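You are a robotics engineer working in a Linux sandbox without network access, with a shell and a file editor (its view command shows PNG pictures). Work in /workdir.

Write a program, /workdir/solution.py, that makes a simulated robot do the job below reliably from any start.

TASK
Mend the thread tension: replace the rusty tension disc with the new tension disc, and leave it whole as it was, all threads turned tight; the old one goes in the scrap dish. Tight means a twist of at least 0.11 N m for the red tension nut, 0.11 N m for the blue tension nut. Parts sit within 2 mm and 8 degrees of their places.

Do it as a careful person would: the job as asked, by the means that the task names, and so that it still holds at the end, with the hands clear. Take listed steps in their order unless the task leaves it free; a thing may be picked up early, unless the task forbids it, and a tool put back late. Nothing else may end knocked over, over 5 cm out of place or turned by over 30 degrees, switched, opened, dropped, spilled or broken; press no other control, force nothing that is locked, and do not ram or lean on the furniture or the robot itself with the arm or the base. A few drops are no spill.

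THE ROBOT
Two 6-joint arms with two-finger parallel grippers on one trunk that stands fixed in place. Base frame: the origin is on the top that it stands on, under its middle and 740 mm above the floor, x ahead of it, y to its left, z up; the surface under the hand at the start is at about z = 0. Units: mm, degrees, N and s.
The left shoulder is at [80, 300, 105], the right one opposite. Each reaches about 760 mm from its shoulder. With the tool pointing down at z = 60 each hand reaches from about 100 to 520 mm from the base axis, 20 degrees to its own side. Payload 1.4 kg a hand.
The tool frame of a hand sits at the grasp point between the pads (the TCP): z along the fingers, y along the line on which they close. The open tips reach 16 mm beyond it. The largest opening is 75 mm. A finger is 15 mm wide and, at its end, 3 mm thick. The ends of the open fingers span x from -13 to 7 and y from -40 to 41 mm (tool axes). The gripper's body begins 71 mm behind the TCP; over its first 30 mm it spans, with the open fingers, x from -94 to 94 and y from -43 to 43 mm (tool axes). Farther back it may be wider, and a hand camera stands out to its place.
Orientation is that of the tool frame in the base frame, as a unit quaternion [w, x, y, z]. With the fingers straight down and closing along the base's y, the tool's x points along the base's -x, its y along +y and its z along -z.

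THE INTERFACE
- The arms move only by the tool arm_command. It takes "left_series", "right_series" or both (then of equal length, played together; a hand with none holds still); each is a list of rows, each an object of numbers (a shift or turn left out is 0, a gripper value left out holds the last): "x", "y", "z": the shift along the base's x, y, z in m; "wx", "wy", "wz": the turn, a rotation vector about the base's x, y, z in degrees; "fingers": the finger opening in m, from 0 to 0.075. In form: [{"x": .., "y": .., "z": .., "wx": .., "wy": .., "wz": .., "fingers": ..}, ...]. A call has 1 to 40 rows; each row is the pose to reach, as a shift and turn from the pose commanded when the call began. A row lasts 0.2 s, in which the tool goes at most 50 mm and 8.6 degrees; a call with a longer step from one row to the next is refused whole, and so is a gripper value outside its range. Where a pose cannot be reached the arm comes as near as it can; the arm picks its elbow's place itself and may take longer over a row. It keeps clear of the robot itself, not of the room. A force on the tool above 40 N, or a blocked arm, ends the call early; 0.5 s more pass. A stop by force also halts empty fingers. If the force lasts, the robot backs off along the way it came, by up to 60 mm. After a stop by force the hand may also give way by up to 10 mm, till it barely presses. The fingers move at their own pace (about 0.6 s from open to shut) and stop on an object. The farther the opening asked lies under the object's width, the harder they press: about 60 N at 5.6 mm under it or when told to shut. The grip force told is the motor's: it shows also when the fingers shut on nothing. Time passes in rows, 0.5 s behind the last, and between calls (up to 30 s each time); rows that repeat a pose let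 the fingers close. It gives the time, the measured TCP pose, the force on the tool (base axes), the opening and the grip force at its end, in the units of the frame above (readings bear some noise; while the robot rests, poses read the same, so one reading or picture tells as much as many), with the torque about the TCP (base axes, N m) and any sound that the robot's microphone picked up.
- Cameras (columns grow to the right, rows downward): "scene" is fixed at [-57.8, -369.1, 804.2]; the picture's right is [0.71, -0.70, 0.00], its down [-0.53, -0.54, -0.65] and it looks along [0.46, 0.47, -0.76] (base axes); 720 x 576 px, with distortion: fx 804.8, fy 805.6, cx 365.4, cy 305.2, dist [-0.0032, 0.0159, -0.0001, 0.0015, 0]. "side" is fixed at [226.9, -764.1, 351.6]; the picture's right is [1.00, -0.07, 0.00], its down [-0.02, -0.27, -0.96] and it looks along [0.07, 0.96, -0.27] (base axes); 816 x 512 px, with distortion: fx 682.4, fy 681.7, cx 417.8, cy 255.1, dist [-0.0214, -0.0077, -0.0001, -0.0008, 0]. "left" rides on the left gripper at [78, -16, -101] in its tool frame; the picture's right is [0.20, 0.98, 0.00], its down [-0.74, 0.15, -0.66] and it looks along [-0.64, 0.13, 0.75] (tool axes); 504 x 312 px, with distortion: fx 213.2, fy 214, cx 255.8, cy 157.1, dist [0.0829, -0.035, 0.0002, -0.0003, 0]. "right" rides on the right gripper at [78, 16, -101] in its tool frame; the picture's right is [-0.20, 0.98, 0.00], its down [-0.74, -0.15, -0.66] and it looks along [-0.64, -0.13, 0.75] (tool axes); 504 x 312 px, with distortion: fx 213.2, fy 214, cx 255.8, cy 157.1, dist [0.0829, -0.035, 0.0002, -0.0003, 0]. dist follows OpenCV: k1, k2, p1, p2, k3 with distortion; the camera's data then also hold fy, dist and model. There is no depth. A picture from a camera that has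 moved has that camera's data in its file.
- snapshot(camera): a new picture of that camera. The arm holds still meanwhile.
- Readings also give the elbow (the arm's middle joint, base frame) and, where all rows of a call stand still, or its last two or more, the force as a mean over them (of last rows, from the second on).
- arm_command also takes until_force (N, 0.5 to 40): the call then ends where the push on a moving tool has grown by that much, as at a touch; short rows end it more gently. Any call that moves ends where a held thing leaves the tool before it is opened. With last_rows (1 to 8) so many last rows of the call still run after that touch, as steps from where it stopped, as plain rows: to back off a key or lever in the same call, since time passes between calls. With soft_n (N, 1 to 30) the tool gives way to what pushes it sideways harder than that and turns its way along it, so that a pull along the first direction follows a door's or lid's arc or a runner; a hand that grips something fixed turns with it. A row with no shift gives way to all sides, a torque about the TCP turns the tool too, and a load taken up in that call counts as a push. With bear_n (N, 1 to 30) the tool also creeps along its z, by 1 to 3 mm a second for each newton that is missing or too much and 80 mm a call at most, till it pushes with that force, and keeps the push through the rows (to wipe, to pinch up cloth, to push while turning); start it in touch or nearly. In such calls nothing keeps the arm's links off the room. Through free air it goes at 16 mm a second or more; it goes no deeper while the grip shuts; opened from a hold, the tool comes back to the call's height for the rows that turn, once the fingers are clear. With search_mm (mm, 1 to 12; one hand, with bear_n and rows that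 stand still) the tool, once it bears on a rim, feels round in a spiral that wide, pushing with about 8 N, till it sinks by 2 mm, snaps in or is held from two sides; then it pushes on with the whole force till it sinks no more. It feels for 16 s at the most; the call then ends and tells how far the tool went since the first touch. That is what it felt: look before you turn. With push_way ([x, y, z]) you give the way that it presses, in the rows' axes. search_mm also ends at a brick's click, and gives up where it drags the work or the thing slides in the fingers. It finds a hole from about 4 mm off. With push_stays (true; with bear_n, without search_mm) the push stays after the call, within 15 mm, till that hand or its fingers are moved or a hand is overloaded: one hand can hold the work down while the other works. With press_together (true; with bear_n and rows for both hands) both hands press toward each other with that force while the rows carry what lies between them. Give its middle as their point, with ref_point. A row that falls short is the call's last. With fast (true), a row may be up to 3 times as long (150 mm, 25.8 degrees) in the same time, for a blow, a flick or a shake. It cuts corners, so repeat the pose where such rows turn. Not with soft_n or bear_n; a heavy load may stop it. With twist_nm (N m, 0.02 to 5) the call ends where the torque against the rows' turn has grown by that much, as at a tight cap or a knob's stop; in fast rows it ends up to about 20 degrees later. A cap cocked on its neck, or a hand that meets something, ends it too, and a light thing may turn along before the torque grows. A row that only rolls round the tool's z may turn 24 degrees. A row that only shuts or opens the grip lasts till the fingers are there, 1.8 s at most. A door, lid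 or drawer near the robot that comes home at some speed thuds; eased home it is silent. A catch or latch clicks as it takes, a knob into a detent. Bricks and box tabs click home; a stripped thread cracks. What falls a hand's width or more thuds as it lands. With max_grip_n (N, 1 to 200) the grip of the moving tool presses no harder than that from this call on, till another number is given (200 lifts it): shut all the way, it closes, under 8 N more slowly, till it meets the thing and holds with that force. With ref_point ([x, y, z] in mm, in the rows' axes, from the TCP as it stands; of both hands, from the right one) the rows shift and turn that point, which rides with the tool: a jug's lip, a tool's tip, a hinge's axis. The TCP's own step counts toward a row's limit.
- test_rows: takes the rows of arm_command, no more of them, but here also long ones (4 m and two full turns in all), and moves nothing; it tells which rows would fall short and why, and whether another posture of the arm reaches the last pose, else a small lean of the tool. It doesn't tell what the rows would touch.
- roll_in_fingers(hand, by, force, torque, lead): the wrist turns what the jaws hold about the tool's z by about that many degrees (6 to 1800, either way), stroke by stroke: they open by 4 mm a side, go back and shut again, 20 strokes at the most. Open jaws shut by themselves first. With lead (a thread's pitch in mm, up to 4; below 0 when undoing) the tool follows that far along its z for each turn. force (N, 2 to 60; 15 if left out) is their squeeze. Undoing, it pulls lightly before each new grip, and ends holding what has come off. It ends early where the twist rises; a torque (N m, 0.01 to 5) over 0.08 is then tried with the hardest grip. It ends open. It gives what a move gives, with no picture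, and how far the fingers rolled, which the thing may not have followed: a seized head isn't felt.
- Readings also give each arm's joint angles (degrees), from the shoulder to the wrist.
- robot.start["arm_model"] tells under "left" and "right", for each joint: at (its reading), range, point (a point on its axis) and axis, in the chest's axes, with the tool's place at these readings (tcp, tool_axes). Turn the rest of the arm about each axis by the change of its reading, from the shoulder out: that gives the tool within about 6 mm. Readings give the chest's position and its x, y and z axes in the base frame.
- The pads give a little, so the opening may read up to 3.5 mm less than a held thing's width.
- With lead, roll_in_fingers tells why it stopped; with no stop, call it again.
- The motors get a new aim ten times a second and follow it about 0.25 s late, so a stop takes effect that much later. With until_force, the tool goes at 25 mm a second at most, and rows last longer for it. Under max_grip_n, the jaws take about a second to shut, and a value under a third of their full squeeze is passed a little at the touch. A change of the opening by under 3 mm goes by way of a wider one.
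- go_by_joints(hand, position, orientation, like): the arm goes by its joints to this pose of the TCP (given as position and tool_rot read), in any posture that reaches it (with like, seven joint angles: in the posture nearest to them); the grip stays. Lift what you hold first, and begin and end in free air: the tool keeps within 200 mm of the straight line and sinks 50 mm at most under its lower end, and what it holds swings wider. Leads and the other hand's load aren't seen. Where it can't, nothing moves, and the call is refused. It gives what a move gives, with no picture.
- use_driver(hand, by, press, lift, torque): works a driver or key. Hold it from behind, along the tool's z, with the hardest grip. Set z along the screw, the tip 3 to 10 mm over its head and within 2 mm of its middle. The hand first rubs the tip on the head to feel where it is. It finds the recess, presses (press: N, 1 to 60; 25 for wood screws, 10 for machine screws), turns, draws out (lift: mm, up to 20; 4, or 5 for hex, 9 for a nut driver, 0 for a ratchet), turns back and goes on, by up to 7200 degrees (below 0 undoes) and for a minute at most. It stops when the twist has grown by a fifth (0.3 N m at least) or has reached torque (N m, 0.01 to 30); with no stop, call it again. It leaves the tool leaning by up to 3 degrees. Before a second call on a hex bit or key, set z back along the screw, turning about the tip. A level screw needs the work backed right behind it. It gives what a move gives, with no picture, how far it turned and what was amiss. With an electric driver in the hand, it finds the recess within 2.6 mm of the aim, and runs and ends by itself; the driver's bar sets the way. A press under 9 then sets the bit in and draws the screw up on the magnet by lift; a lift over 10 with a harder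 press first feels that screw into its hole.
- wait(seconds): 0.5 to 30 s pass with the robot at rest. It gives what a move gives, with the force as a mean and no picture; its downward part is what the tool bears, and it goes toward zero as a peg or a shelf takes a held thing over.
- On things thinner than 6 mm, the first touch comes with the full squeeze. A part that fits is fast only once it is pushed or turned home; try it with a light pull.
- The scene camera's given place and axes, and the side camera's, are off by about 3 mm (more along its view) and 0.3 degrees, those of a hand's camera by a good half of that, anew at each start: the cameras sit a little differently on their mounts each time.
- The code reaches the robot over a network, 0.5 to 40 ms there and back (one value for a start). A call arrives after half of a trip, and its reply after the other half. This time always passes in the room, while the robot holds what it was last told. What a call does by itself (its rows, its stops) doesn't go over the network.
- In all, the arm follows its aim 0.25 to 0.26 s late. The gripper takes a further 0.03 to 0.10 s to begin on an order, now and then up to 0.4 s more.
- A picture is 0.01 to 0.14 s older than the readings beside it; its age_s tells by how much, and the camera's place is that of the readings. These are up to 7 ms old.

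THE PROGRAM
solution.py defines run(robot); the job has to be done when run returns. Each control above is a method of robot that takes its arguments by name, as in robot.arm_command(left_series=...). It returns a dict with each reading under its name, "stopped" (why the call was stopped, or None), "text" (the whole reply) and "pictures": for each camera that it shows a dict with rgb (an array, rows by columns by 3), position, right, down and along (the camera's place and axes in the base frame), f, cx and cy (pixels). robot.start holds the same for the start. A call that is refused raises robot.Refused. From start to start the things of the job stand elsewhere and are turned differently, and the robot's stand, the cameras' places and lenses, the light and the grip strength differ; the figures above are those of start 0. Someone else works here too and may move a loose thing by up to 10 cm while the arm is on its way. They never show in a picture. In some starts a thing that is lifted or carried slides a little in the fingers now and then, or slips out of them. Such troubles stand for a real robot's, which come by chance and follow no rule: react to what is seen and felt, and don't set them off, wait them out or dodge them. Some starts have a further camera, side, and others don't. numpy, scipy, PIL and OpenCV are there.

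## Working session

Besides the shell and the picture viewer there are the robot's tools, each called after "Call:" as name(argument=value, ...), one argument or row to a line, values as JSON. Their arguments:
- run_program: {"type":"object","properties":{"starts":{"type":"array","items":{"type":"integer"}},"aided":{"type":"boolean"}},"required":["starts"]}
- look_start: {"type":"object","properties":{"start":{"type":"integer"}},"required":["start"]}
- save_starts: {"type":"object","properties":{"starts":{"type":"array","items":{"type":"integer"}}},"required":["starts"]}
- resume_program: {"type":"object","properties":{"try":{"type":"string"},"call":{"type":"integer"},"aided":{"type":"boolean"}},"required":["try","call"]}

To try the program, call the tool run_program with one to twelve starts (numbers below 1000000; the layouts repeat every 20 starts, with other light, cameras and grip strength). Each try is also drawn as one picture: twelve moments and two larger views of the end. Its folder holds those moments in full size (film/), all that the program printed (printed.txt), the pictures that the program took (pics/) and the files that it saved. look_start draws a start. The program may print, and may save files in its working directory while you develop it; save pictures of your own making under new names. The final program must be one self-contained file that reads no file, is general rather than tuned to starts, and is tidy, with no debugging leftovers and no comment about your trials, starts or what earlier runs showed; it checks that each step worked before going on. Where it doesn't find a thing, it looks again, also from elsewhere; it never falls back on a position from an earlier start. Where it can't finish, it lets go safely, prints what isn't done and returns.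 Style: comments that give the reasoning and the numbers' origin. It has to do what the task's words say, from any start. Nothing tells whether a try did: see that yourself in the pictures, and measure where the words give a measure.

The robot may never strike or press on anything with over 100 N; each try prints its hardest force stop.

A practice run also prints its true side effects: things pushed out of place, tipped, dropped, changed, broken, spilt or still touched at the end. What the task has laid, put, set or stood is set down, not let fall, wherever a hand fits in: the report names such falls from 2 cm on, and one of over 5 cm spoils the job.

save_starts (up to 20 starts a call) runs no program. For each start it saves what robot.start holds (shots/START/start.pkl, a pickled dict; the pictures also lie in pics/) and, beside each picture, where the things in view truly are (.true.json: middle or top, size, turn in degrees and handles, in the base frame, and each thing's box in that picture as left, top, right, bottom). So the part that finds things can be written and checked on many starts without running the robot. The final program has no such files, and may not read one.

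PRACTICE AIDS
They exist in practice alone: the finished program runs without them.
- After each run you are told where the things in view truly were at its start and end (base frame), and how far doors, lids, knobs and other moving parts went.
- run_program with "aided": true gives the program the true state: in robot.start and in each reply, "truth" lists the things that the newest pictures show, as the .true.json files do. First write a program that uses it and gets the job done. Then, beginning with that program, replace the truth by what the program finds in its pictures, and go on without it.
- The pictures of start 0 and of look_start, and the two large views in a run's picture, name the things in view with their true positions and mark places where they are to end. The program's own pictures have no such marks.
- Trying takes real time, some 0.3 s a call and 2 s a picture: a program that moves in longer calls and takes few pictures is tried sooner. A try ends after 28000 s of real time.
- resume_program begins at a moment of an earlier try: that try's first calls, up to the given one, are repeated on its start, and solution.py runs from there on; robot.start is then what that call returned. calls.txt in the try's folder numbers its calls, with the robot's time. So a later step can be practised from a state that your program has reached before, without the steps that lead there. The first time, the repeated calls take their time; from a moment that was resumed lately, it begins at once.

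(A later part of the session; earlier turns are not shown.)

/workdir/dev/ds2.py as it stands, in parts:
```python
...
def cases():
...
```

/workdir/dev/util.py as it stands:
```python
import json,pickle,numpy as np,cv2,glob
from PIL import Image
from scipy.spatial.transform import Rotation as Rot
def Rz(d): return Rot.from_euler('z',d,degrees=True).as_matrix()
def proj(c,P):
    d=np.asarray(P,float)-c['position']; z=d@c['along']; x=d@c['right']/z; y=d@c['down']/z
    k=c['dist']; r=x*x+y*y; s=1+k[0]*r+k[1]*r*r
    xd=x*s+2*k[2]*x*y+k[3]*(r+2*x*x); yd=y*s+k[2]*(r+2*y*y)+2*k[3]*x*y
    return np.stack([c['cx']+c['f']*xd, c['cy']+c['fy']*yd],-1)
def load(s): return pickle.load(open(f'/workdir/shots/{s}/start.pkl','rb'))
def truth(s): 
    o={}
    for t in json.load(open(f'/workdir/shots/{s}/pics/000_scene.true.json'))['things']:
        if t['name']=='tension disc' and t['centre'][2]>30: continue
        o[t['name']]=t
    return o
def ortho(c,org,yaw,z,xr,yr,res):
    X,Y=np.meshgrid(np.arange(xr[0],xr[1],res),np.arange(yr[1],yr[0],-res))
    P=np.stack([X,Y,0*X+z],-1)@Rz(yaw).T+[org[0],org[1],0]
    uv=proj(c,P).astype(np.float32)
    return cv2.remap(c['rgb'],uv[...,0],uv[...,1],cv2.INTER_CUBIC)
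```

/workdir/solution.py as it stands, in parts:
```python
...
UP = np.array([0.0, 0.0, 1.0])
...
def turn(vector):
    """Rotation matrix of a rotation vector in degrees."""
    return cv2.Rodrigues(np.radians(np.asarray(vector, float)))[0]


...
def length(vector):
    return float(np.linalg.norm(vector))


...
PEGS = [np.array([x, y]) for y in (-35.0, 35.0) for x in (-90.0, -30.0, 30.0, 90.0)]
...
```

```bash
cd /workdir; cat src/d_hand.py; cat dev/pf3.py dev/ds2.py dev/drop2.py
```

```text
# ---------------------------------------------------------------- the hand, where it truly is

# The left camera on its mount, in the tool frame (task sheet, to more digits from the pictures' data).
MOUNT_PLACE = np.array([77.73, -16.25, -101.82])
MOUNT_AXES = turn([-34.340, -27.958, 74.724])

# The filter's state: what the joints' readings are off by, how three joints sag under the arm's
# weight, a shift and turn of the tool that these do not explain, the camera's seat on its mount,
# and x, y and yaw of the block and of the tray.
OFFSET, SAG, REST, SEAT = slice(0, 6), slice(6, 9), slice(9, 15), slice(15, 21)
PLACE = {"block": slice(21, 24), "tray": slice(24, 27)}
REST_SPREAD = np.array([0.7] * 3 + [0.25] * 3)      # mm, degrees: left over when many views are fitted
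SPREAD = np.r_[2, 1.5, 1.5, 3, 3, 2, [0.7] * 3, REST_SPREAD, [1.5] * 3, [0.15] * 3, [30, 30, 15] * 2]
EDGE_NOISE = 0.45            # pixels: three times an edge's scatter, as neighbours err alike


class Hand:
    """The left hand. A Kalman filter over its pictures tells where it and the things truly are."""

    def __init__(self, robot):
        self.robot, self.arm = robot, Arm(robot, "left")
        self.state = np.zeros(len(SPREAD))
        self.state[SAG] = -0.8, -0.3, -0.3
        self.covariance = np.diag(SPREAD ** 2)
        self.last_view = self.arm.joints
        self.known = set()           # things whose place the state holds
        self.red_nut_on = True
        self.taken = {}              # peg: height of what lies on it
        self.load = None             # corners of the held part, in the tool frame

    # -- poses

    def bend(self, joints, state):
        """True minus read joint angles. A joint's share in lifting the TCP stands for its load."""
        bend = state[OFFSET].copy()
        bend[1:4] += state[SAG] * self.arm.forward(joints)[2][2, 1:4] / 5
        return bend

    def pose(self, state=None, joints=None):
        state = self.state if state is None else state
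        joints = self.arm.joints if joints is None else joints
        tcp, tool, _ = self.arm.forward(joints + self.bend(joints, state))
        return tcp + state[REST][:3], turn(state[REST][3:]) @ tool

    def joints_for(self, tcp, tool, near=None):
        """Read joint angles for a true pose. Where the wrist would come within 3 degrees of its
        end, or the elbow would straighten, the tool leans outward about the fingertips instead."""
        near = self.arm.aim if near is None else near
        rest = self.state[REST]
        tips = tcp + TIP * tool[:, 2] - rest[:3]
        outward = np.cross(tips - self.arm.points[0], UP)
        for lean in np.r_[0:12:0.5, 12:70:2]:
            leaning = turn(lean * outward / length(outward)) @ turn(-rest[3:]) @ tool
            joints = self.arm.inverse(tips - TIP * leaning[:, 2], leaning, near)
            if joints is not None:
                joints = joints - self.bend(joints - self.bend(joints, self.state), self.state)
                margin = np.minimum(joints - self.arm.limits[:, 0], self.arm.limits[:, 1] - joints)
                if margin.min() > 3 and margin[2] > 20:
                    return joints
        raise Trouble("a place is out of the arm's reach")

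    def mount(self, state=None):
        seat = (self.state if state is None else state)[SEAT]
        return MOUNT_PLACE + seat[:3], MOUNT_AXES @ turn(seat[3:])

    def camera(self, frame=None, state=None):
        """The camera's place and axes: in the base frame, a thing's, or that of the "fingers"."""
        state = self.state if state is None else state
        eye, axes = self.mount(state)
        if frame == "fingers":
            return eye, axes
        tcp, tool = self.pose(state)
        eye, axes = tcp + tool @ eye, tool @ axes
        if frame is None:
            return eye, axes
        x, y, yaw = state[PLACE[frame]]
        back = turn(-yaw * UP)
        return back @ (eye - [x, y, 0]), back @ axes

    def point(self, thing, own, z):
        """A point of the block or the tray, in the base frame."""
        x, y, yaw = self.state[PLACE[thing]]
        return turn(yaw * UP) @ np.r_[own, z] + [x, y, 0]

    # -- looking

    def snap(self):
        picture = Picture(self.robot.snapshot(camera="left")["pictures"]["left"])
        eye, axes = self.mount()
        for hull in finger_hulls(self.arm.opening) + ([] if self.load is None else [self.load]):
            picture.cover((hull - eye) @ axes)
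        # The unexplained rest is new after some 25 degrees of travel, and a little so at every view.
        keep = 0.96 * np.exp(-length(self.arm.joints - self.last_view) / 25)
        self.last_view = self.arm.joints
        self.state[REST] *= keep
        self.covariance[REST] *= keep
        self.covariance[:, REST] *= keep
        self.covariance[REST, REST] += np.diag((1 - keep ** 2) * REST_SPREAD ** 2)
        for place in PLACE.values():         # neither block nor tray is fixed to the table
            self.covariance[place, place] += 0.1 ** 2 * np.eye(3)
        return picture

    def outlines(self, thing, eye):
        if thing == "fingers":
            return finger_outlines(self.arm.opening)
        return block_outlines(eye, self.red_nut_on) if thing == "block" else tray_outlines(eye, self.taken)

    def fit(self, picture, thing, prior, covariance, reaches):
        """Pull a thing's outlines onto the picture's edges.

        Gives the share of its visible points that then lie on an edge, those
        points, and the new state and covariance.
        """
        state, size = prior.copy(), len(prior)
        certainty = np.linalg.inv(covariance)
        for reach in reaches:
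            eye, axes = self.camera(thing, state)
            moved = [self.camera(thing, state + step) for step in 0.01 * np.eye(size)]
            camera_by_state = np.array([np.r_[(e - eye) @ axes, np.radians(turn_of(axes.T @ a))]
                                        for e, a in moved]).T / 0.01
            outlines = self.outlines(thing, eye)
            seen, edges, normals, steps = picture.edges(outlines, (eye, axes), reach, thing != "fingers")
            found = steps > 0
            if found.sum() < 25:
                return 0.0, outlines.points[:0], prior, covariance
            points, normals = (outlines.points[found] - eye) @ axes, normals[found]
            pixels = picture.pixels(points)
            gaps = ((edges[found] - pixels) * normals).sum(1)
            slope = np.stack([((picture.pixels(points + step) - pixels) * normals).sum(1) / 0.01
                              for step in 0.01 * np.eye(3)], 1)
            # Blur fattens or thins each kind of outline by some 0.2 pixels: one more unknown each.
            kinds = outlines.kinds[found][:, None] == np.unique(outlines.kinds[found])
            design = np.c_[np.c_[-slope, np.cross(slope, points)] @ camera_by_state, kinds]
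            pull = np.r_[certainty @ (prior - state), np.zeros(kinds.shape[1])]
            left = gaps
            for scale in reach / np.array([2, 4, 6, 8]) + 0.1:       # stray edges count ever less
                weights = np.minimum(steps[found] / 20, 1) ** 2 / (1 + (left / scale) ** 2) / EDGE_NOISE ** 2
                normal = design.T @ (design * weights[:, None])
                normal[:size, :size] += certainty
                normal[size:, size:] += np.eye(kinds.shape[1]) / 0.2 ** 2
                change = np.linalg.solve(normal, design.T @ (weights * gaps) + pull)
                left = gaps - design @ change
            state = state + change[:size]
        found[found] = np.abs(left) < 0.8
        # A thing shifted along its sides still fits there, so each kind of outline must fit in part.
        shares = [2 * found[own].mean() for own in seen & (outlines.kinds == np.unique(outlines.kinds)[:, None])
                  if own.sum() > 20]
        return min(shares + [found[seen].mean()]), outlines.points[found], state, np.linalg.inv(normal)[:size, :size]

    def track(self, picture, thing):
        """Update the state from a thing that is about where it was. False if it is not."""
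        share, points, state, covariance = self.fit(picture, thing, self.state, self.covariance, (7, 4, 2, 2))
        # A true fit has 0.8 or more, and lies within 8 sigma even when the arm is bearing on something.
        change = state - self.state
        if share < 0.62 or len(points) < 35 or change @ np.linalg.solve(self.covariance, change) > 10 ** 2:
            return False
        self.state, self.covariance = state, covariance
        return True

    def recognise(self, picture, thing):
        """Find a thing anywhere in the picture."""
        place = PLACE[thing]
        covariance = self.covariance.copy()
        covariance[place], covariance[:, place] = 0, 0
        covariance[place, place] = np.diag(SPREAD[place] ** 2)
        for guess in (guess_block if thing == "block" else guess_tray)(picture, self.camera()):
            prior = self.state.copy()
            prior[place] = guess
            share, points, state, after = self.fit(picture, thing, prior, covariance, (12, 10, 8, 6, 4, 3, 2, 2))
            # The tray's corners are all alike: it takes more than its width along a side, or both sides.
            if share > 0.72 and len(points) > 90 and (thing == "block" or any(np.ptp(points[:, :2], axis=0) > [150, 139])):
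                self.state, self.covariance = state, after
                self.known.add(thing)
                return True
        return False

    # -- moving

    def line(self, tcp, tool, step):
        """Joint angles along the way to a pose, at most step mm and 7 degrees a row. The way
        curves round the arm's base, as a straight one might bring the camera too near it."""
        origin, origin_tool = self.pose(joints=self.arm.aim)
        base = self.arm.points[0]
        sweep = (heading(tcp - base) - heading(origin - base) + 180) % 360 - 180
        back = turn(-sweep * UP)
        shift, swing = back @ (tcp - base) + base - origin, turn_of(back @ tool @ origin_tool.T)
        arc = np.radians(sweep) * max(length((end - base)[:2]) for end in (origin, tcp))
        count = int(max(np.hypot(length(shift), arc) / step, length(swing + sweep * UP) / 7)) + 1
        path = [self.arm.aim]
        for share in np.arange(1, count + 1) / count:
            about = turn(share * sweep * UP)
            path.append(self.joints_for(base + about @ (origin + share * shift - base),
                                        about @ turn(share * swing) @ origin_tool, path[-1]))
        return path[1:]

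    def go(self, tcp, tool, step=30, **options):
        return self.arm.play(self.line(tcp, tool, step), **options)

    def roll(self, tcp, yaw, step=18, **options):
        """Turn the upright tool about itself to this yaw."""
        origin, tool = self.pose(joints=self.arm.aim)
        middle = heading(origin - self.arm.points[0])
        first = middle + (heading(-tool[:, 0]) - middle + 180) % 360 - 180
        count = int(abs(yaw - first) / step) + 1
        path = [self.arm.aim]
        for share in np.arange(1, count + 1) / count:
            path.append(self.joints_for(origin + share * (tcp - origin), upright(first + share * (yaw - first)), path[-1]))
        return self.arm.play(path[1:], fast=step > 8, **options)

    def set_fingers(self, opening, **options):
        self.arm.play([self.arm.aim], opening=opening, free=False, **options)

import sys,time,os; sys.path.insert(0,'/workdir/dev'); from ds2 import *
E=lambda k,d:float(os.environ.get(k,d))
SH={'red nut':(15,[(12,3.9),(12,E('NT',14.3)),(3.3,0),(3.3,15)]),'washer':(4,[(10.5,0),(10.4,4),(3.7,0),(3.7,4)]),
'spring':(18,[(E('S0',9.7),1),(E('S1',6.5),17),(7.5,0),(4.3,18)]),'cup':(7,[(14.4,0),(14.4,7),(3.7,0),(3.7,1)]),'felt pad':(4,[(14,0),(14,4),(3.7,0),(3.7,4)]),
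'upper disc':(3.5,[(16,2.5),(16,3.5),(3.7,0),(3.7,E('DH',3.5))]),'new disc':(3.5,[(16,0),(16,1),(3.7,3.5-E('DH',3.5)),(3.7,3.5)])}
SH['rusty disc']=SH['new disc']
def unit(v): return v/np.maximum(np.linalg.norm(v,axis=-1,keepdims=True),1e-9)
GRID=np.dstack(np.meshgrid(np.arange(-260,480,CELL),np.arange(-200,300,CELL),indexing='ij'))
def find_changes(before,after):
    votes,seen=[],0.02
    for (old,oc),(new,nc) in zip(before,after):
        o,n=[np.dstack([p.from_above(np.log(cv2.GaussianBlur(p.rgb[...,i],(0,0),1)+15),c,10,GRID) for i in range(3)]) for p,c in((old,oc),(new,nc))]
        both=cv2.erode(np.minimum(o,n)[...,0],None)>0
        n=n-(np.median((n-o)[both],0) if both.any() else 0)
        d=np.maximum(n-cv2.dilate(o,None),cv2.erode(o,None)-n).max(-1)
        eye=nc[0]; w=both*(1+((GRID-eye[:2])**2).sum(-1)/eye[2]**2)**-2
        votes.append(w*np.clip((d-.03)/.1,0,1)); seen=seen+w
    votes=np.array([cv2.GaussianBlur(v/seen,(0,0),3) for v in votes])
    k=np.unravel_index(votes.sum(0).argmax(),seen.shape); w=votes[:,k[0],k[1]]
    return np.r_[GRID[k],10],w@np.array([c[0] for _,c in after])/w.sum()
def part_outline(name,centres,axes,eye):
    H,prof=SH[name]; prof=np.array(prof)-[0,H/2]
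    sight=unit(eye-centres); up=(axes*sight).sum(1)>0
    side=unit(np.cross(axes,sight))[:,None]; front=np.cross(side,axes[:,None])
    P,T=[],[]
    for pair,angles in(((1,0),np.arange(24)*15.),((0,1),np.linspace(-80,80,10)),((3,2),np.arange(10)*36.)):
        r,h=prof[np.where(up,*pair)].T[...,None,None]
        cos,sin=(f(np.radians(angles))[None,:,None] for f in(np.cos,np.sin))
        P.append(centres[:,None]+h*axes[:,None]+r*(cos*front+sin*side)); T.append((cos*side-sin*front)*r*np.radians(angles[1]-angles[0]))
    for s in(1,-1):
        r,h=np.linspace(prof[0],prof[1],7)[1:-1].T[:,None,:,None]
        P.append(centres[:,None]+h*axes[:,None]+s*r*side); T.append(np.broadcast_to(((prof[1]-prof[0])[1]*axes[:,None]+s*(prof[1]-prof[0])[0]*side)/5,P[-1].shape))
    return np.concatenate(P,1),np.concatenate(T,1)
def gradient(p,blur):
    im=np.log(cv2.GaussianBlur(p.rgb,(0,0),blur)+E('OFF',40))
    im=im+E('CH',0)*(im-im.mean(-1,keepdims=True))
    gx,gy=(cv2.Sobel(im,-1,*d,scale=blur/8) for d in((1,0),(0,1)))
    r,g,b=np.moveaxis(cv2.GaussianBlur(p.rgb,(0,0),.8),-1,0)+5
    wood=cv2.dilate(p.mask('wood')*(r<2.8*b),None)
    return np.dstack([(gx*gx).sum(-1),(gx*gy).sum(-1),(gy*gy).sum(-1)])*(1-E('WOOD',0)*wood)[...,None].astype(np.float32)
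SAT=E('SAT',.08); HOLE=E('HOLE',1.5); AL=E('AL',1.5); FLAT=E('FLAT',.03); ANCH=E('ANCH',25); B0=E('B0',.7)
def score(name,centres,axes,views,blur):
    total,weight=0,1e-6
    for p,(eye,R) in views:
        if blur not in p.g: p.g[blur]=gradient(p,blur)
        P,T=part_outline(name,centres,axes,eye); P=(P-eye)@R
        px=p.pixels(P); t=(p.pixels(P+.1*T@R)-px)*10; w=np.linalg.norm(t,axis=-1); t/=np.maximum(w,1e-9)[...,None]
        xx,xy,yy=np.moveaxis(p.sample(px,p.g[blur]),-1,0)
        along=xx*t[...,0]**2+2*xy*t[...,0]*t[...,1]+yy*t[...,1]**2; across=xx+yy-along
        e=np.sqrt(np.maximum(across,0))-AL*np.sqrt(np.maximum(along,0)); e=np.maximum(e,0); e=e/(e+SAT)
        w=w*p.shows(P,px); w[:,34:44]*=HOLE
        total=total+(w*e).sum(1); weight=weight+w.sum(1)
    return total/weight**E('PW',1)
def extent(name,axes):
    H,prof=SH[name]; r,h=(np.array(prof)-[0,H/2]).T
    return (r*np.linalg.norm(axes[:,:2],axis=1,keepdims=True)-h*axes[:,2:]).max(1)
def locate(name,views,near,eye,seed=0):
    rng=np.random.default_rng(seed); ray=(eye-near)/(eye-near)[2]
    for p,_ in views: p.g={}
    n=4000
    centres=near+ray*rng.uniform(-12,25,(n,1))+rng.normal(size=(n,3))*[6,6,0]; axes=unit(rng.normal(size=(n,3)))
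    flat=rng.random(n)<.4; axes[flat]=np.sign(axes[flat,2:])*UP
    def rate(centres,axes,blur):
        floor=np.where((np.abs(centres[:,:2])<[122,67]).all(1),6.2,0)
        centres[:,2]=np.maximum(centres[:,2],floor+extent(name,axes)-1)
        off=centres-near; off=np.linalg.norm(off-ray*off[:,2:],axis=1)
        return score(name,centres,axes,views,blur)*(1+FLAT*(np.abs(axes[:,2])==1))/(1+(off/ANCH)**4)
    for blur,keep,kids,step in((3,300,0,0),(2,120,12,3),(2,60,25,2),(1.2,40,30,1.2),(1.2,24,40,.8),(B0,16,60,.5),(B0,16,60,.3),(B0,16,60,.2)):
        if kids:
            m=len(centres); c=centres[:,None]+step*rng.normal(size=(m,kids,3)); a=unit(axes[:,None]+step/12*rng.normal(size=(m,kids,3)))
            a[:,::2]=np.where(np.abs(axes[:,2:])>.95,np.sign(axes[:,2:])*UP,axes)[:,None]
            c[:,1],a[:,1]=centres,axes
            s=rate(c.reshape(-1,3),a.reshape(-1,3),blur).reshape(m,kids); b=s.argmax(1); r=np.arange(m); centres,axes,s=c[r,b],a[r,b],s[r,b]
        else: s=rate(centres,axes,blur)
        o=np.argsort(-s)[:keep]; centres,axes,s=centres[o],axes[o],s[o]
        if step in(1.2,.8,.5):
            H,prof=SH[name]; mid=(prof[0][1]+prof[1][1]-H)
            centres=np.vstack([centres,centres+mid*axes]); axes=np.vstack([axes,-axes])
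    other=s[(axes@axes[0])<0]
    return centres[0],axes[0],s[0],other.max() if len(other) else 0
def show(name,views,c,a,size=36,sc=4):
    ims=[]
    for p,(eye,R) in views:
        P,_=part_outline(name,c[None],a[None],eye); px=p.pixels((P[0]-eye)@R); m=p.pixels((c-eye)@R).round().astype(int)
        im=cv2.copyMakeBorder(p.data['rgb'][...,::-1].copy(),200,200,200,200,0); m=np.clip(m,-100,[600,400]); im=im[200+m[1]-size//2-4:200+m[1]+size//2+4,200+m[0]-size//2-4:200+m[0]+size//2+4]
        im=cv2.resize(im,None,fx=sc,fy=sc,interpolation=cv2.INTER_CUBIC)
        for q in px: cv2.circle(im,tuple(int(v) for v in (q-m+size//2+4+.5)*sc),1,(255,0,255),-1)
        ims.append(im)
    return np.hstack(ims)
def one(i):
    c=C[i]; views=[(p,p.frames['tray']) for p in c['views']]; t=time.time()
    for b in c['after']:
        eye,ax=b.frames['block']; b.cover((np.vstack([np.c_[circle(RED_POST,19,12)[0],np.full(12,z)] for z in (52,108)])-eye)@ax)
        if c['name']=='new disc':
            eye,ax=b.frames['tray']; b.cover((np.vstack([np.c_[circle(PEGS[3],18,12)[0],np.full(12,z)] for z in (10,25)])-eye)@ax)
    near,eye=find_changes(*[[(p,p.frames['tray']) for p in c[k]] for k in('before','after')])
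    ce,a,s,o=locate(c['name'],views,near,eye)
    tilt=np.degrees(np.arccos(a[2])); T=c['true']['tilt']
    if c['name'] in('new disc','rusty disc'): T=180-T
    if c['name'] in('washer','felt pad'): tilt,T=min(tilt,180-tilt),min(T,180-T)
    bad=abs(tilt-T)>15 or length(ce-c['own'])>4.5
    return bad,f"{i} {c['name']} err {(ce-c['own']).round()} tilt {tilt:.0f} true {T} s {s:.2f} other {o:.2f} ok {sum(any(p.ok) for p in c['views'])}",show(c['name'],views,ce,a)
if __name__=='__main__':
    C=cases(); I=[i for i,c in enumerate(C) if c['views'] and os.environ.get('ONLY','') in c['name']]
    from multiprocessing import Pool
    cv2.setNumThreads(1)
    R=Pool(2).map(one,I)
    print('\n'.join(t for b,t,_ in R if b or 'ONLY' in os.environ))
    B=[im for b,t,im in R if b or 'ONLY' in os.environ][:14]
    if len(B)%2: B.append(B[0]*0)
    cv2.imwrite('/tmp/v.png',np.vstack([np.hstack(B[k:k+2]) for k in range(0,len(B),2)]))
import sys,glob; sys.path.insert(0,'/workdir/dev'); from share import *
def cases():
    out=[]
    for d in sorted(glob.glob('/workdir/runs/030_start*')):
        L=pickle.load(open(d+'/log.pkl','rb')); n=int(d.split('start')[-1]); h=mk(n); prev=None; cur=None
        T=[e for e in L if 'tag' in e]; groups={}
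        for e in T: groups.setdefault(e['tag'][0],[]).append(e)
        from util import truth
        t0=truth(n%20)['tension disc']; lying=[]
        for name,G in groups.items():
            def view(e):
                p=restore(h,e); h.state=e['after'].copy(); p.frames={k:h.camera(k) for k in (None,'tray','block')}; p.ok=e['ok']; p.state=e['after']; return p
            R=[view(e) for e in G if e['tag'][1][0]=='round']; V=[view(e) for e in G if e['tag'][1][0]=='view']
            t=G[-1].get('true')
            if name:
                own=None if t is None else turn(-t0['yaw']*UP)@(np.array(t['centre'])-np.r_[t0['centre'][:2],0])+np.r_[PEGS[3],0]
                out.append(dict(n=n,name=name,before=prev,after=R,views=V,true=t,own=own,lying=list(lying)))
                if own is not None: lying.append(own)
            prev=R
    return out
# dev only: drop every part somewhere on its way, and photograph it
def drop_run(s):
    hand=s.hand; rng=np.random.default_rng(int(abs(s.robot.start['left_position'][0]*1000+s.robot.start['right_position'][2]*77)))
    s.prepare(); pegs=s.pegs
    T0={t['name']:t for t in s.robot.start['truth'] if t['centre'][2]<30 or 'block' in t['name']}
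    seen=[np.array(t['centre']) for t in s.robot.start['truth']]
    def tag(k): LOG[-1]['tag']=(part.name if part else None,k); LOG[-1]['after']=hand.state.copy()
    bt,br=s.bearing(Site('tray',np.zeros(2),0)),s.bearing(POST)
    looks=[hand.joints_for(s.base+turn(b*UP)@[r,0,190],upright(b)) for r,b in((170,bt),(320,bt),(320,br),(170,br))]
    def shot(k):
        p=hand.snap(); ok=[hand.track(p,t) for t in('tray','block')]; tag(k); LOG[-1]['ok']=ok
    def rounds():
        tr=[]
        for k,j in enumerate(looks): s.arm.swing(j,shake=SHAKE); shot(('round',k)); tr+=s.robot.truth
        return tr
    part=None; rounds()
    for i,part in enumerate(STACK+(RUSTY_DISC,NEW_DISC)):
        if part is NUT: s.unscrew()
        elif part is NEW_DISC: s.take(part,Site('tray',PEGS[3],PIN_TOP),PEG_SEAT,2); del hand.taken[3]
        else: s.take(part,POST,part.foot,part.below)
        site=Site('tray',PEGS[pegs[i%7]],PIN_TOP); s.rise()
        if rng.random()<.35: site=Site('tray',np.array([rng.uniform(-100,20),rng.uniform(110,140)]),0)
        tcp,tool=s.pose_at(site,CLEAR,s.foot); tilt=rng.choice([0,0,30,45])
        if tilt: tool=turn(tilt*turn(s.bearing(site)*UP)@[0,-1,0])@tool; tcp=tcp+10*UP
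        path=hand.line(tcp,tool,30)
        k=rng.integers(len(path)//2,len(path)); real=s.robot.r.arm_command
        def ac(left_series,**kw):
            for r in left_series[k:]: r['fingers']=(part.width+6)/1000
            return real(left_series=left_series,**kw)
        s.robot.r.arm_command=ac; s.arm.play(path); del s.robot.r.arm_command
        s.let_go(); s.rise()
        tr=rounds(); name=TN[part.name]
        c=[t for t in tr if t['name'].startswith(name) and all(length(np.array(t['centre'])-c)>3 for c in seen) and not (t['centre'][2]>50)]
        if not c: say('!! ',part.name,'not in view'); continue
        t=c[0]; P=np.array(t['centre']); seen.append(P); LOG[-1]['true']=t
        d=T0['tension disc']; Q=P+hand.point('tray',PEGS[3],0)-np.r_[d['centre'][:2],0]
        say('!! ',part.name,t['foot_top_z'],t['tilt'])
        r,b=length((Q-s.base)[:2]),heading(Q-s.base); D=np.degrees(np.arcsin(min(120/r,.7)))
        if r>470: continue
        for k,(rr,bb) in enumerate(((r*np.cos(np.radians(D))-20,b-D),(r,b),(r-100,b),(r*np.cos(np.radians(D))-20,b+D))):
            bb=np.clip(bb,-80,45); hand.go(s.base+turn(bb*UP)@[max(rr,140),0,138],upright(bb)); shot(('view',k)); LOG[-1]['true']=t
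        save()
Job.steps=lambda s:[('drops',partial(drop_run,s))]
```

```bash
cd /workdir; cat dev/dbg2.py dev/mk.sh dev/final.sh dev/smoke.py dev/mock.py; ls runs | tail -30
```

```text
# ---- development only
import pickle, time as _time, traceback
LOG=[]; T0=_time.time()
np.set_printoptions(linewidth=200,suppress=True,precision=2)
def say(*a):
    print(f'[{SPY.n} {SPY.clock:.0f}s]',*a)
class Spy:
    def __init__(s,r): s.r=r; s.start=r.start; s.Refused=r.Refused; s.n=0; s.truth=r.start.get('truth'); s.clock=0; s.spent=0
    def __getattr__(s,k):
        f=getattr(s.r,k)
        def g(**kw):
            t=_time.time(); out=f(**kw); s.n+=1; s.clock=out.get('clock',s.clock); s.spent+=_time.time()-t
            if 'pictures' in out and out['pictures']: s.truth=out.get('truth')
            ex=[l for l in out['text'].split('\n') if not l.startswith(('right_','chest','left_','left joints','clock','taken'))]
            ex=[l for l in ex if not l.startswith('right joints')]
            if ex: say('   >>',k,ex)
            return out
        return g
_fit=Hand.fit
def fit(s,picture,thing,prior,cov,reaches):
    r=_fit(s,picture,thing,prior,cov,reaches)
    d=s.pose(r[2])[0]-s.pose(prior)[0]
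    if thing!='fingers': d=d-np.r_[(r[2]-prior)[PLACE[thing]][:2],0]
    if r[0]<.72 or length(d)>3.5 or len(r[1])<45: say(f"     fit {thing} share {r[0]:.2f} n {len(r[1])} shift",d)
    return r
Hand.fit=fit
_snap=Hand.snap
def snap(s):
    p=_snap(s); j=JOB
    LOG.append(dict(n=s.robot.n,data=p.data,state=s.state.copy(),cov=s.covariance.copy(),joints=s.arm.joints.copy(),opening=s.arm.opening,truth=s.robot.truth,load=s.load,taken=dict(s.taken),nut=s.red_nut_on,
        arm2=(s.arm.aim.copy(),s.arm.command.copy(),s.arm.way.copy(),list(s.arm.stops)[-150:],s.arm.in_step),part=j.part and j.part.name,foot=j.foot.copy(),lies={k:(tuple(v[0]),)+tuple(v[1:]) for k,v in j.lies.items()}))
    if j.part and s.robot.truth: say('     held',true_held(j),'open',s.arm.opening)
    return p
Hand.snap=snap
def save():
    for e in LOG[:-1]:
        if not isinstance(e['arm2'][3],bytes): e['arm2']=e['arm2'][:3]+(np.array(e['arm2'][3],np.float32).tobytes(),e['arm2'][4])
    pickle.dump(LOG,open('log.pkl','wb'))
TN={'red nut':'red tension','washer':'stop washer','spring':'cone spring','cup':'spring cup','felt pad':'felt pad','upper disc':'tension disc','new disc':'tension disc','rusty disc':'rusty'}
def true_held(j):
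    if not j.robot.truth: return ''
    p,R=j.hand.pose(); P=p+R@j.foot
    c=[t for t in j.robot.truth if t['name'].startswith(TN[j.part.name])]
    if not c: return ''
    t=min(c,key=lambda t:length(t['centre']-P))
    return f"{j.part.name} tilt {t['tilt']} z {t['foot_top_z']} true-est {t['centre']-P-[0,0,j.part.height/2]}"
def wrap(name,after=None,before=None):
    f=getattr(Job,name)
    def g(s,*a,**k):
        b=before(s,*a,**k) if before else None
        r=f(s,*a,**k)
        if after: after(s,r,b,*a,**k)
        return r
    setattr(Job,name,g)
def toolmiss(s,site,z,spot): return (s.hand.pose()[1].T@s.miss(site,z,spot))*[1,1,-1]
wrap('settle',lambda s,r,b,site,z,spot,*a,**k:say('   settled',site.thing,'z %.1f'%z,toolmiss(s,site,z,spot),'in',(s.robot.n-b)//2),lambda s,*a,**k:s.robot.n)
wrap('check_load',lambda s,r,b:say('   load',s.part.name,b,'->',s.foot,'open',s.arm.opening),lambda s:s.foot.copy())
wrap('take',lambda s,r,b,part,*a:say('   took',s.foot,'open',s.arm.opening,s.arm.grip),lambda s,part,*a:say("== take",part.name))
wrap("comes_alone",lambda s,r,b:r or say("!! CLING",s.part.name))
for nm in('unscrew','screw_on','scrap','check_blue_nut','survey'): wrap(nm,lambda s,*a,**k:save(),lambda s,*a,nm=nm,**k:say('==',nm,'real %.0f in calls %.0f'%(_time.time()-T0,SPY.spent)))
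_go=Job.go
def go(s,tcp,tool,step=30,**k):
    r=_go(s,tcp,tool,step,**k)
    if k.get('free') is False and s.part:
        p,R=s.hand.pose(); d=R.T@(p-tcp)*[1,1,-1]; say('     contact move: foot z %.1f'%(p+R@s.foot)[2],'lag',d,'shake' if k.get('shake') else '','F',s.arm.force)
    return r
Job.go=go
_roll=Hand.roll
def roll(s,tcp,yaw,step=18,**k):
    r=_roll(s,tcp,yaw,step,**k)
    if k.get('free') is False: say('     roll tips z %.1f'%(s.pose()[0][2]-TIP),'lag',s.pose()[0]-tcp,'tz',s.arm.reply['left_ft_torque'][2],'q6 %.0f lag %.1f'%(s.arm.joints[5],(s.arm.aim-s.arm.joints)[5]),s.arm.opening,s.arm.grip)
    return r
Hand.roll=roll
_dish=find_dish
def find_dish(p,c):
    r=_dish(p,c); say('   dish',r); return r
_Job=Job.__init__
def init(s,robot):
    global JOB,SPY
    SPY=Spy(robot); JOB=s; _Job(s,SPY)
Job.__init__=init
_run=run
def run(robot):
    try: _run(robot)
    except Exception: traceback.print_exc(file=__import__('sys').stdout)
    try:
        JOB.hand.snap()
    except Exception: pass
    say('real %.0f in calls %.0f'%(_time.time()-T0,SPY.spent)); save(); print('\n'*int(__import__('os').environ.get('PAD',0)))
import builtins as _b
_F=open('full.txt','w')
def say(*a):
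    _b.print(f'[{SPY.n} {SPY.clock:.0f}s]',*a,file=_F,flush=True)
    if str(a[0]).startswith(('!!','real')): _b.print(f'[{SPY.n} {SPY.clock:.0f}s]',*a)
#!/bin/sh
cd /workdir; cat src/[a-z]_*.py dev/dbg2.py "$@" > solution.py; python3 -c "import ast;ast.parse(open('solution.py').read())"; python3 -m pyflakes solution.py 2>/dev/null | head; date
#!/bin/sh
cd /workdir; cat src/[a-z]_*.py > solution.py; python3 -c "import ast;ast.parse(open('solution.py').read())"; python3 -m pyflakes solution.py 2>/dev/null; wc -l solution.py; date
# runs the built solution.py against the kinematic mock, with a real fit on one logged picture
import sys,os,pickle
src=open('/workdir/dev/mock.py').read()
src=src.replace("""exec(''.join(open(f).read() for f in sorted(glob.glob('/workdir/src/[a-z]_*.py'))))""","""import os; os.chdir('/tmp'); exec(open('/workdir/solution.py').read()); _rec,_trk=Hand.recognise,Hand.track""")
src=src.replace("_take=","_take0=").replace("_take(s","_take0(s").replace("_t=Job","_t0=Job").replace("_t(s,","_t0(s,")
src=src.replace("    Hand.recognise=rec; Hand.track=lambda *a:True","""    def trk(h,p,thing):
        if r.pics<4: s,c=h.state,h.covariance; _trk(h,p,thing); h.state,h.covariance=s,c
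        return True
    Hand.recognise=rec; Hand.track=trk""")
exec(src)
import sys,glob,json,time,numpy as np,traceback
sys.path.insert(0,'/workdir/dev'); import util
exec(''.join(open(f).read() for f in sorted(glob.glob('/workdir/src/[a-z]_*.py'))))
DISH={0:(325,-150),1:(284,-251),4:(300,145),10:(330,45),14:(335,-222),11:(345,-190)}
class Mock:
    class Refused(Exception): pass
    def __init__(s,n):
        s.start=util.load(n); s.n=n; s.a=Arm(s,'left'); s.q=s.a.joints.copy(); s.cmd=s.a.forward(s.q)[:2]; s.t=0; s.open=75; s.calls=0; s.pics=0; s.width=23.4; s.tz=0; s.low=[]
    def reply(s):
        p,R,_=s.a.forward(s.q); x,y,z,w=Rotation.from_matrix(R).as_quat(); j=np.zeros(7); j[s.a.real]=s.q
        return {'left_tool_rot':[w,x,y,z],'left_position':p,'left_joint angles':j,'left_opening':s.open,'left_finger_force':0,'left_wrist_force':[0,0,0],'left_ft_torque':[0,0,s.tz],'stopped':None,'text':'','clock':s.t}
    def snapshot(s,camera): s.pics+=1; return dict(s.reply(),pictures=s.start['pictures'])
    def wait(s,seconds): s.t+=seconds; return s.reply()
    def arm_command(s,left_series=None,right_series=None,fast=False,**k):
        rows=left_series or right_series; assert len(rows)<=40; s.calls+=1; s.t+=.5+.2*len(rows)
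        p0,R0=np.zeros(3),np.eye(3)
        for r in rows:
            p=np.array([r.get(a,0) for a in 'xyz'])*1000; R=turn([r.get(a,0) for a in('wx','wy','wz')])
            if length(p-p0)>(150 if fast else 50) or length(turn_of(R@R0.T))>(25.8 if fast else 8.6): raise s.Refused('step %.0f %.1f'%(length(p-p0),length(turn_of(R@R0.T))))
            p0,R0=p,R
            if left_series:
                s.q=s.a.inverse(s.cmd[0]+p,R@s.cmd[1],s.q); assert (s.q>s.a.limits[:,0]).all() and (s.q<s.a.limits[:,1]).all(),s.q
                if 'fingers' in r:
                    o=max(r['fingers']*1000,s.width if r['fingers']<.01 else 0); s.t+=1.2 if o<s.open else .3 if o>s.open else 0; s.open=o
        if left_series: s.cmd=s.cmd[0]+p,R@s.cmd[1]
        return s.reply()
def setup(n):
    r=Mock(n); T=util.truth(n); b=T['tension block']; t=T['tension disc']
    c=np.array(t['centre'][:2])-turn(t['yaw']*UP)[:2,:2]@PEGS[3]
    def rec(h,p,thing):
        h.state[PLACE[thing]]=np.r_[b['centre'][:2],b['yaw']] if thing=='block' else np.r_[c,t['yaw']]; h.known.add(thing); return True
    Hand.recognise=rec; Hand.track=lambda *a:True
    return r
if __name__=='__main__':
  _take=Job.take
  def take(s,part,*a): getattr(s.robot,"r",s.robot).width=part.width; _take(s,part,*a)
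  Job.take=take
  _t=Job.tighten
  def tighten(s,site): getattr(s.robot,"r",s.robot).tz=.3; return _t(s,site)
  Job.tighten=tighten
  _so=Job.screw_on
  def so(s): getattr(s.robot,"r",s.robot).tz=.3; _so(s)
  Job.screw_on=so
  find_held=lambda *a:0; bare_pegs=lambda *a:{3:0}; rust_heights=lambda *a:np.array([55.])
  for n in map(int,sys.argv[1:]):
    r=setup(n); find_dish=lambda p,c:(np.array(DISH.get(n,(290,-150)),float),.8); t=time.time()
    try: run(r)
    except Exception: traceback.print_exc()
    print(n,'sim %.0f calls %d pics %d cpu %.0f'%(r.t,r.calls,r.pics,time.time()-t))
026_start46
026_start47
026_start54
026_start58
027_start2
028_start0
028_start1
028_start13
028_start3
028_start5
028_start9
029_start100
029_start101
029_start102
029_start103
029_start104
029_start105
029_start106
029_start107
029_start108
029_start109
029_start110
029_start111
030_start20
030_start22
030_start24
030_start25
030_start26
030_start28
030_start29
```

```bash
cd /workdir; cp dev/solution_029.py solution.py; cat dev/share.py | head -30; cat > /tmp/tab.py <<'E'
import sys; sys.path.insert(0,'/workdir/dev'); from ds2 import *
C=cases()
for nm in ('red nut','washer','spring','cup','felt pad','upper disc','rusty disc','new disc'):
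    print(nm,[(tuple(int(v) for v in c['own'].round()),int(c['true']['tilt'])) if c['true'] else None for c in C if c['name']==nm])
import util
for n in range(20):
    T=util.truth(n); t=T['tension disc']; b=T['tension block']; c=np.array(t['centre'][:2])-turn(t['yaw']*UP)[:2,:2]@PEGS[3]
    bo=turn(-t['yaw']*UP)[:2,:2]@(np.array(b['centre'][:2])-c)
    print(n,'tray',c.round(),'r %.0f'%length(c-[60,300]),int(t['yaw']),'block in tray',bo.round(),int(b['yaw']-t['yaw']),end=' | ' if n%2==0 else '\n')
E
python3 /tmp/tab.py
```

```text
import sys,pickle,numpy as np,cv2
sys.path.insert(0,'/workdir/dev')
src=''.join(open(f).read() for f in sorted(__import__('glob').glob('/workdir/src/[a-d]_*.py')))
exec(src)
from util import load
class R: pass
def mk(start):
    r=R(); r.start=load(start%20); return Hand(r)
def restore(h,e):
    h.state=e['state'].copy(); h.covariance=e['cov'].copy(); h.arm.joints=e['joints']; h.arm.opening=e['opening']; h.load=e['load']; h.taken=e['taken']; h.red_nut_on=e['nut']
    p=Picture(e['data']); eye,axes=h.mount()
    for hull in finger_hulls(h.arm.opening)+([] if h.load is None else [h.load]): p.cover((hull-eye)@axes)
    return p
def draw(h,p,thing,name,sc=3):
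    cam=h.camera(thing); o=h.outlines(thing,cam[0])
    seen,edges,normals,steps=p.edges(o,cam,2,thing!='fingers')
    px=p.pixels((o.points-cam[0])@cam[1]); gap=((edges-px)*normals).sum(1)
    im=cv2.resize(p.data['rgb'][...,::-1].copy(),None,fx=sc,fy=sc,interpolation=cv2.INTER_CUBIC)
    for q,s,st,g in zip(px,seen,steps,gap):
        if s: cv2.circle(im,tuple(int(v) for v in (q+.5)*sc),2,(0,255,0) if st>0 and abs(g)<.8 else (0,255,255) if st>0 else (0,0,255),-1)
    cv2.imwrite(name,im)
    for k in np.unique(o.kinds):
        m=seen&(o.kinds==k); print(k,m.sum(),(m&(steps>0)).sum(),(m&(steps>0)&(abs(gap)<.8)).sum(),'mean gap %.2f'%np.median(gap[m&(steps>0)]) if (m&(steps>0)).any() else '')
if __name__=='__main__':
    L=pickle.load(open(sys.argv[1]+'/log.pkl','rb')); h=mk(int(sys.argv[1].split('start')[-1]))
    e=[e for e in L if e['n']==int(sys.argv[2])][0]
    p=restore(h,e); print(h.track(p,sys.argv[3])); draw(h,p,sys.argv[3],'/tmp/v.png')
red nut [((-41, 17, 14), 0), ((-57, -23, 14), 0), ((108, 52, 18), 90), ((8, 56, 14), 0), ((3, 146, 8), 0), ((316, 170, 12), 90), ((69, -12, 14), 0)]
washer [((72, 51, 8), 0), ((88, -3, 8), 0), ((67, 55, 10), 168), ((109, 42, 8), 0), ((35, 63, 12), 20), ((51, 36, 8), 0), ((-69, -28, 8), 0)]
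spring [((129, 231, 8), 101), ((42, 145, 8), 101), ((107, 16, 15), 180), ((-3, 231, 9), 180), ((46, 236, 8), 101), ((-24, 53, 14), 101), ((229, 155, 8), 101)]
cup [((52, 121, 4), 0), ((113, 28, 12), 12), ((144, 106, 4), 0), ((87, 108, 4), 0), ((2, 116, 4), 0), ((157, 7, 4), 0), ((-34, 155, 4), 0)]
felt pad [((-17, -32, 17), 46), ((16, 59, 11), 167), ((35, 122, 2), 0), ((-19, 133, 2), 0), ((23, 46, 18), 54), ((29, 123, 2), 0), ((154, -2, 2), 0)]
upper disc [((101, 91, 2), 0), ((76, -12, 11), 14), ((58, 159, 2), 0), ((17, 0, 8), 0), ((65, 132, 2), 0), ((80, -1, 8), 0), ((6, 37, 8), 0)]
rusty disc [None, None, ((99, 97, 2), 180), ((179, 83, 2), 180), None, None, None]
new disc [((14, -15, 8), 180), ((-44, 101, 2), 180), ((25, 77, 9), 152), ((28, 96, 2), 180), ((60, 121, 5), 0), ((48, 52, 12), 180), ((-7, -23, 8), 0)]
0 tray [322. 303.] r 262 -90 block in tray [265.  18.] 0 | 1 tray [255. 234.] r 206 -87 block in tray [282. -29.] 14
2 tray [326. 374.] r 276 -87 block in tray [271. -43.] 0 | 3 tray [207. 306.] r 147 -95 block in tray [275. -58.] 9
4 tray [202. 359.] r 154 -85 block in tray [268. -84.] -1 | 5 tray [254. 338.] r 197 -86 block in tray [246. -31.] 8
6 tray [255. 359.] r 204 -85 block in tray [265.  22.] 0 | 7 tray [297. 373.] r 248 -87 block in tray [247. -93.] -6
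8 tray [279. 377.] r 232 -92 block in tray [276. -90.] -4 | 9 tray [327. 353.] r 272 -96 block in tray [282. -67.] 25
10 tray [257. 345.] r 202 -88 block in tray [247. -96.] -7 | 11 tray [313. 291.] r 253 -88 block in tray [264.  20.] 0
12 tray [278. 262.] r 221 -92 block in tray [264.  21.] 0 | 13 tray [258. 294.] r 198 -85 block in tray [255. -18.] 11
14 tray [314. 266.] r 256 -88 block in tray [262. -66.] 12 | 15 tray [310. 402.] r 270 -86 block in tray [284.  16.] 25
16 tray [266. 371.] r 218 -88 block in tray [282. -20.] 9 | 17 tray [264. 283.] r 205 -90 block in tray [287. -60.] -5
18 tray [205. 341.] r 151 -85 block in tray [272. -79.] -5 | 19 tray [234. 380.] r 191 -88 block in tray [ 285. -105.] -16
```

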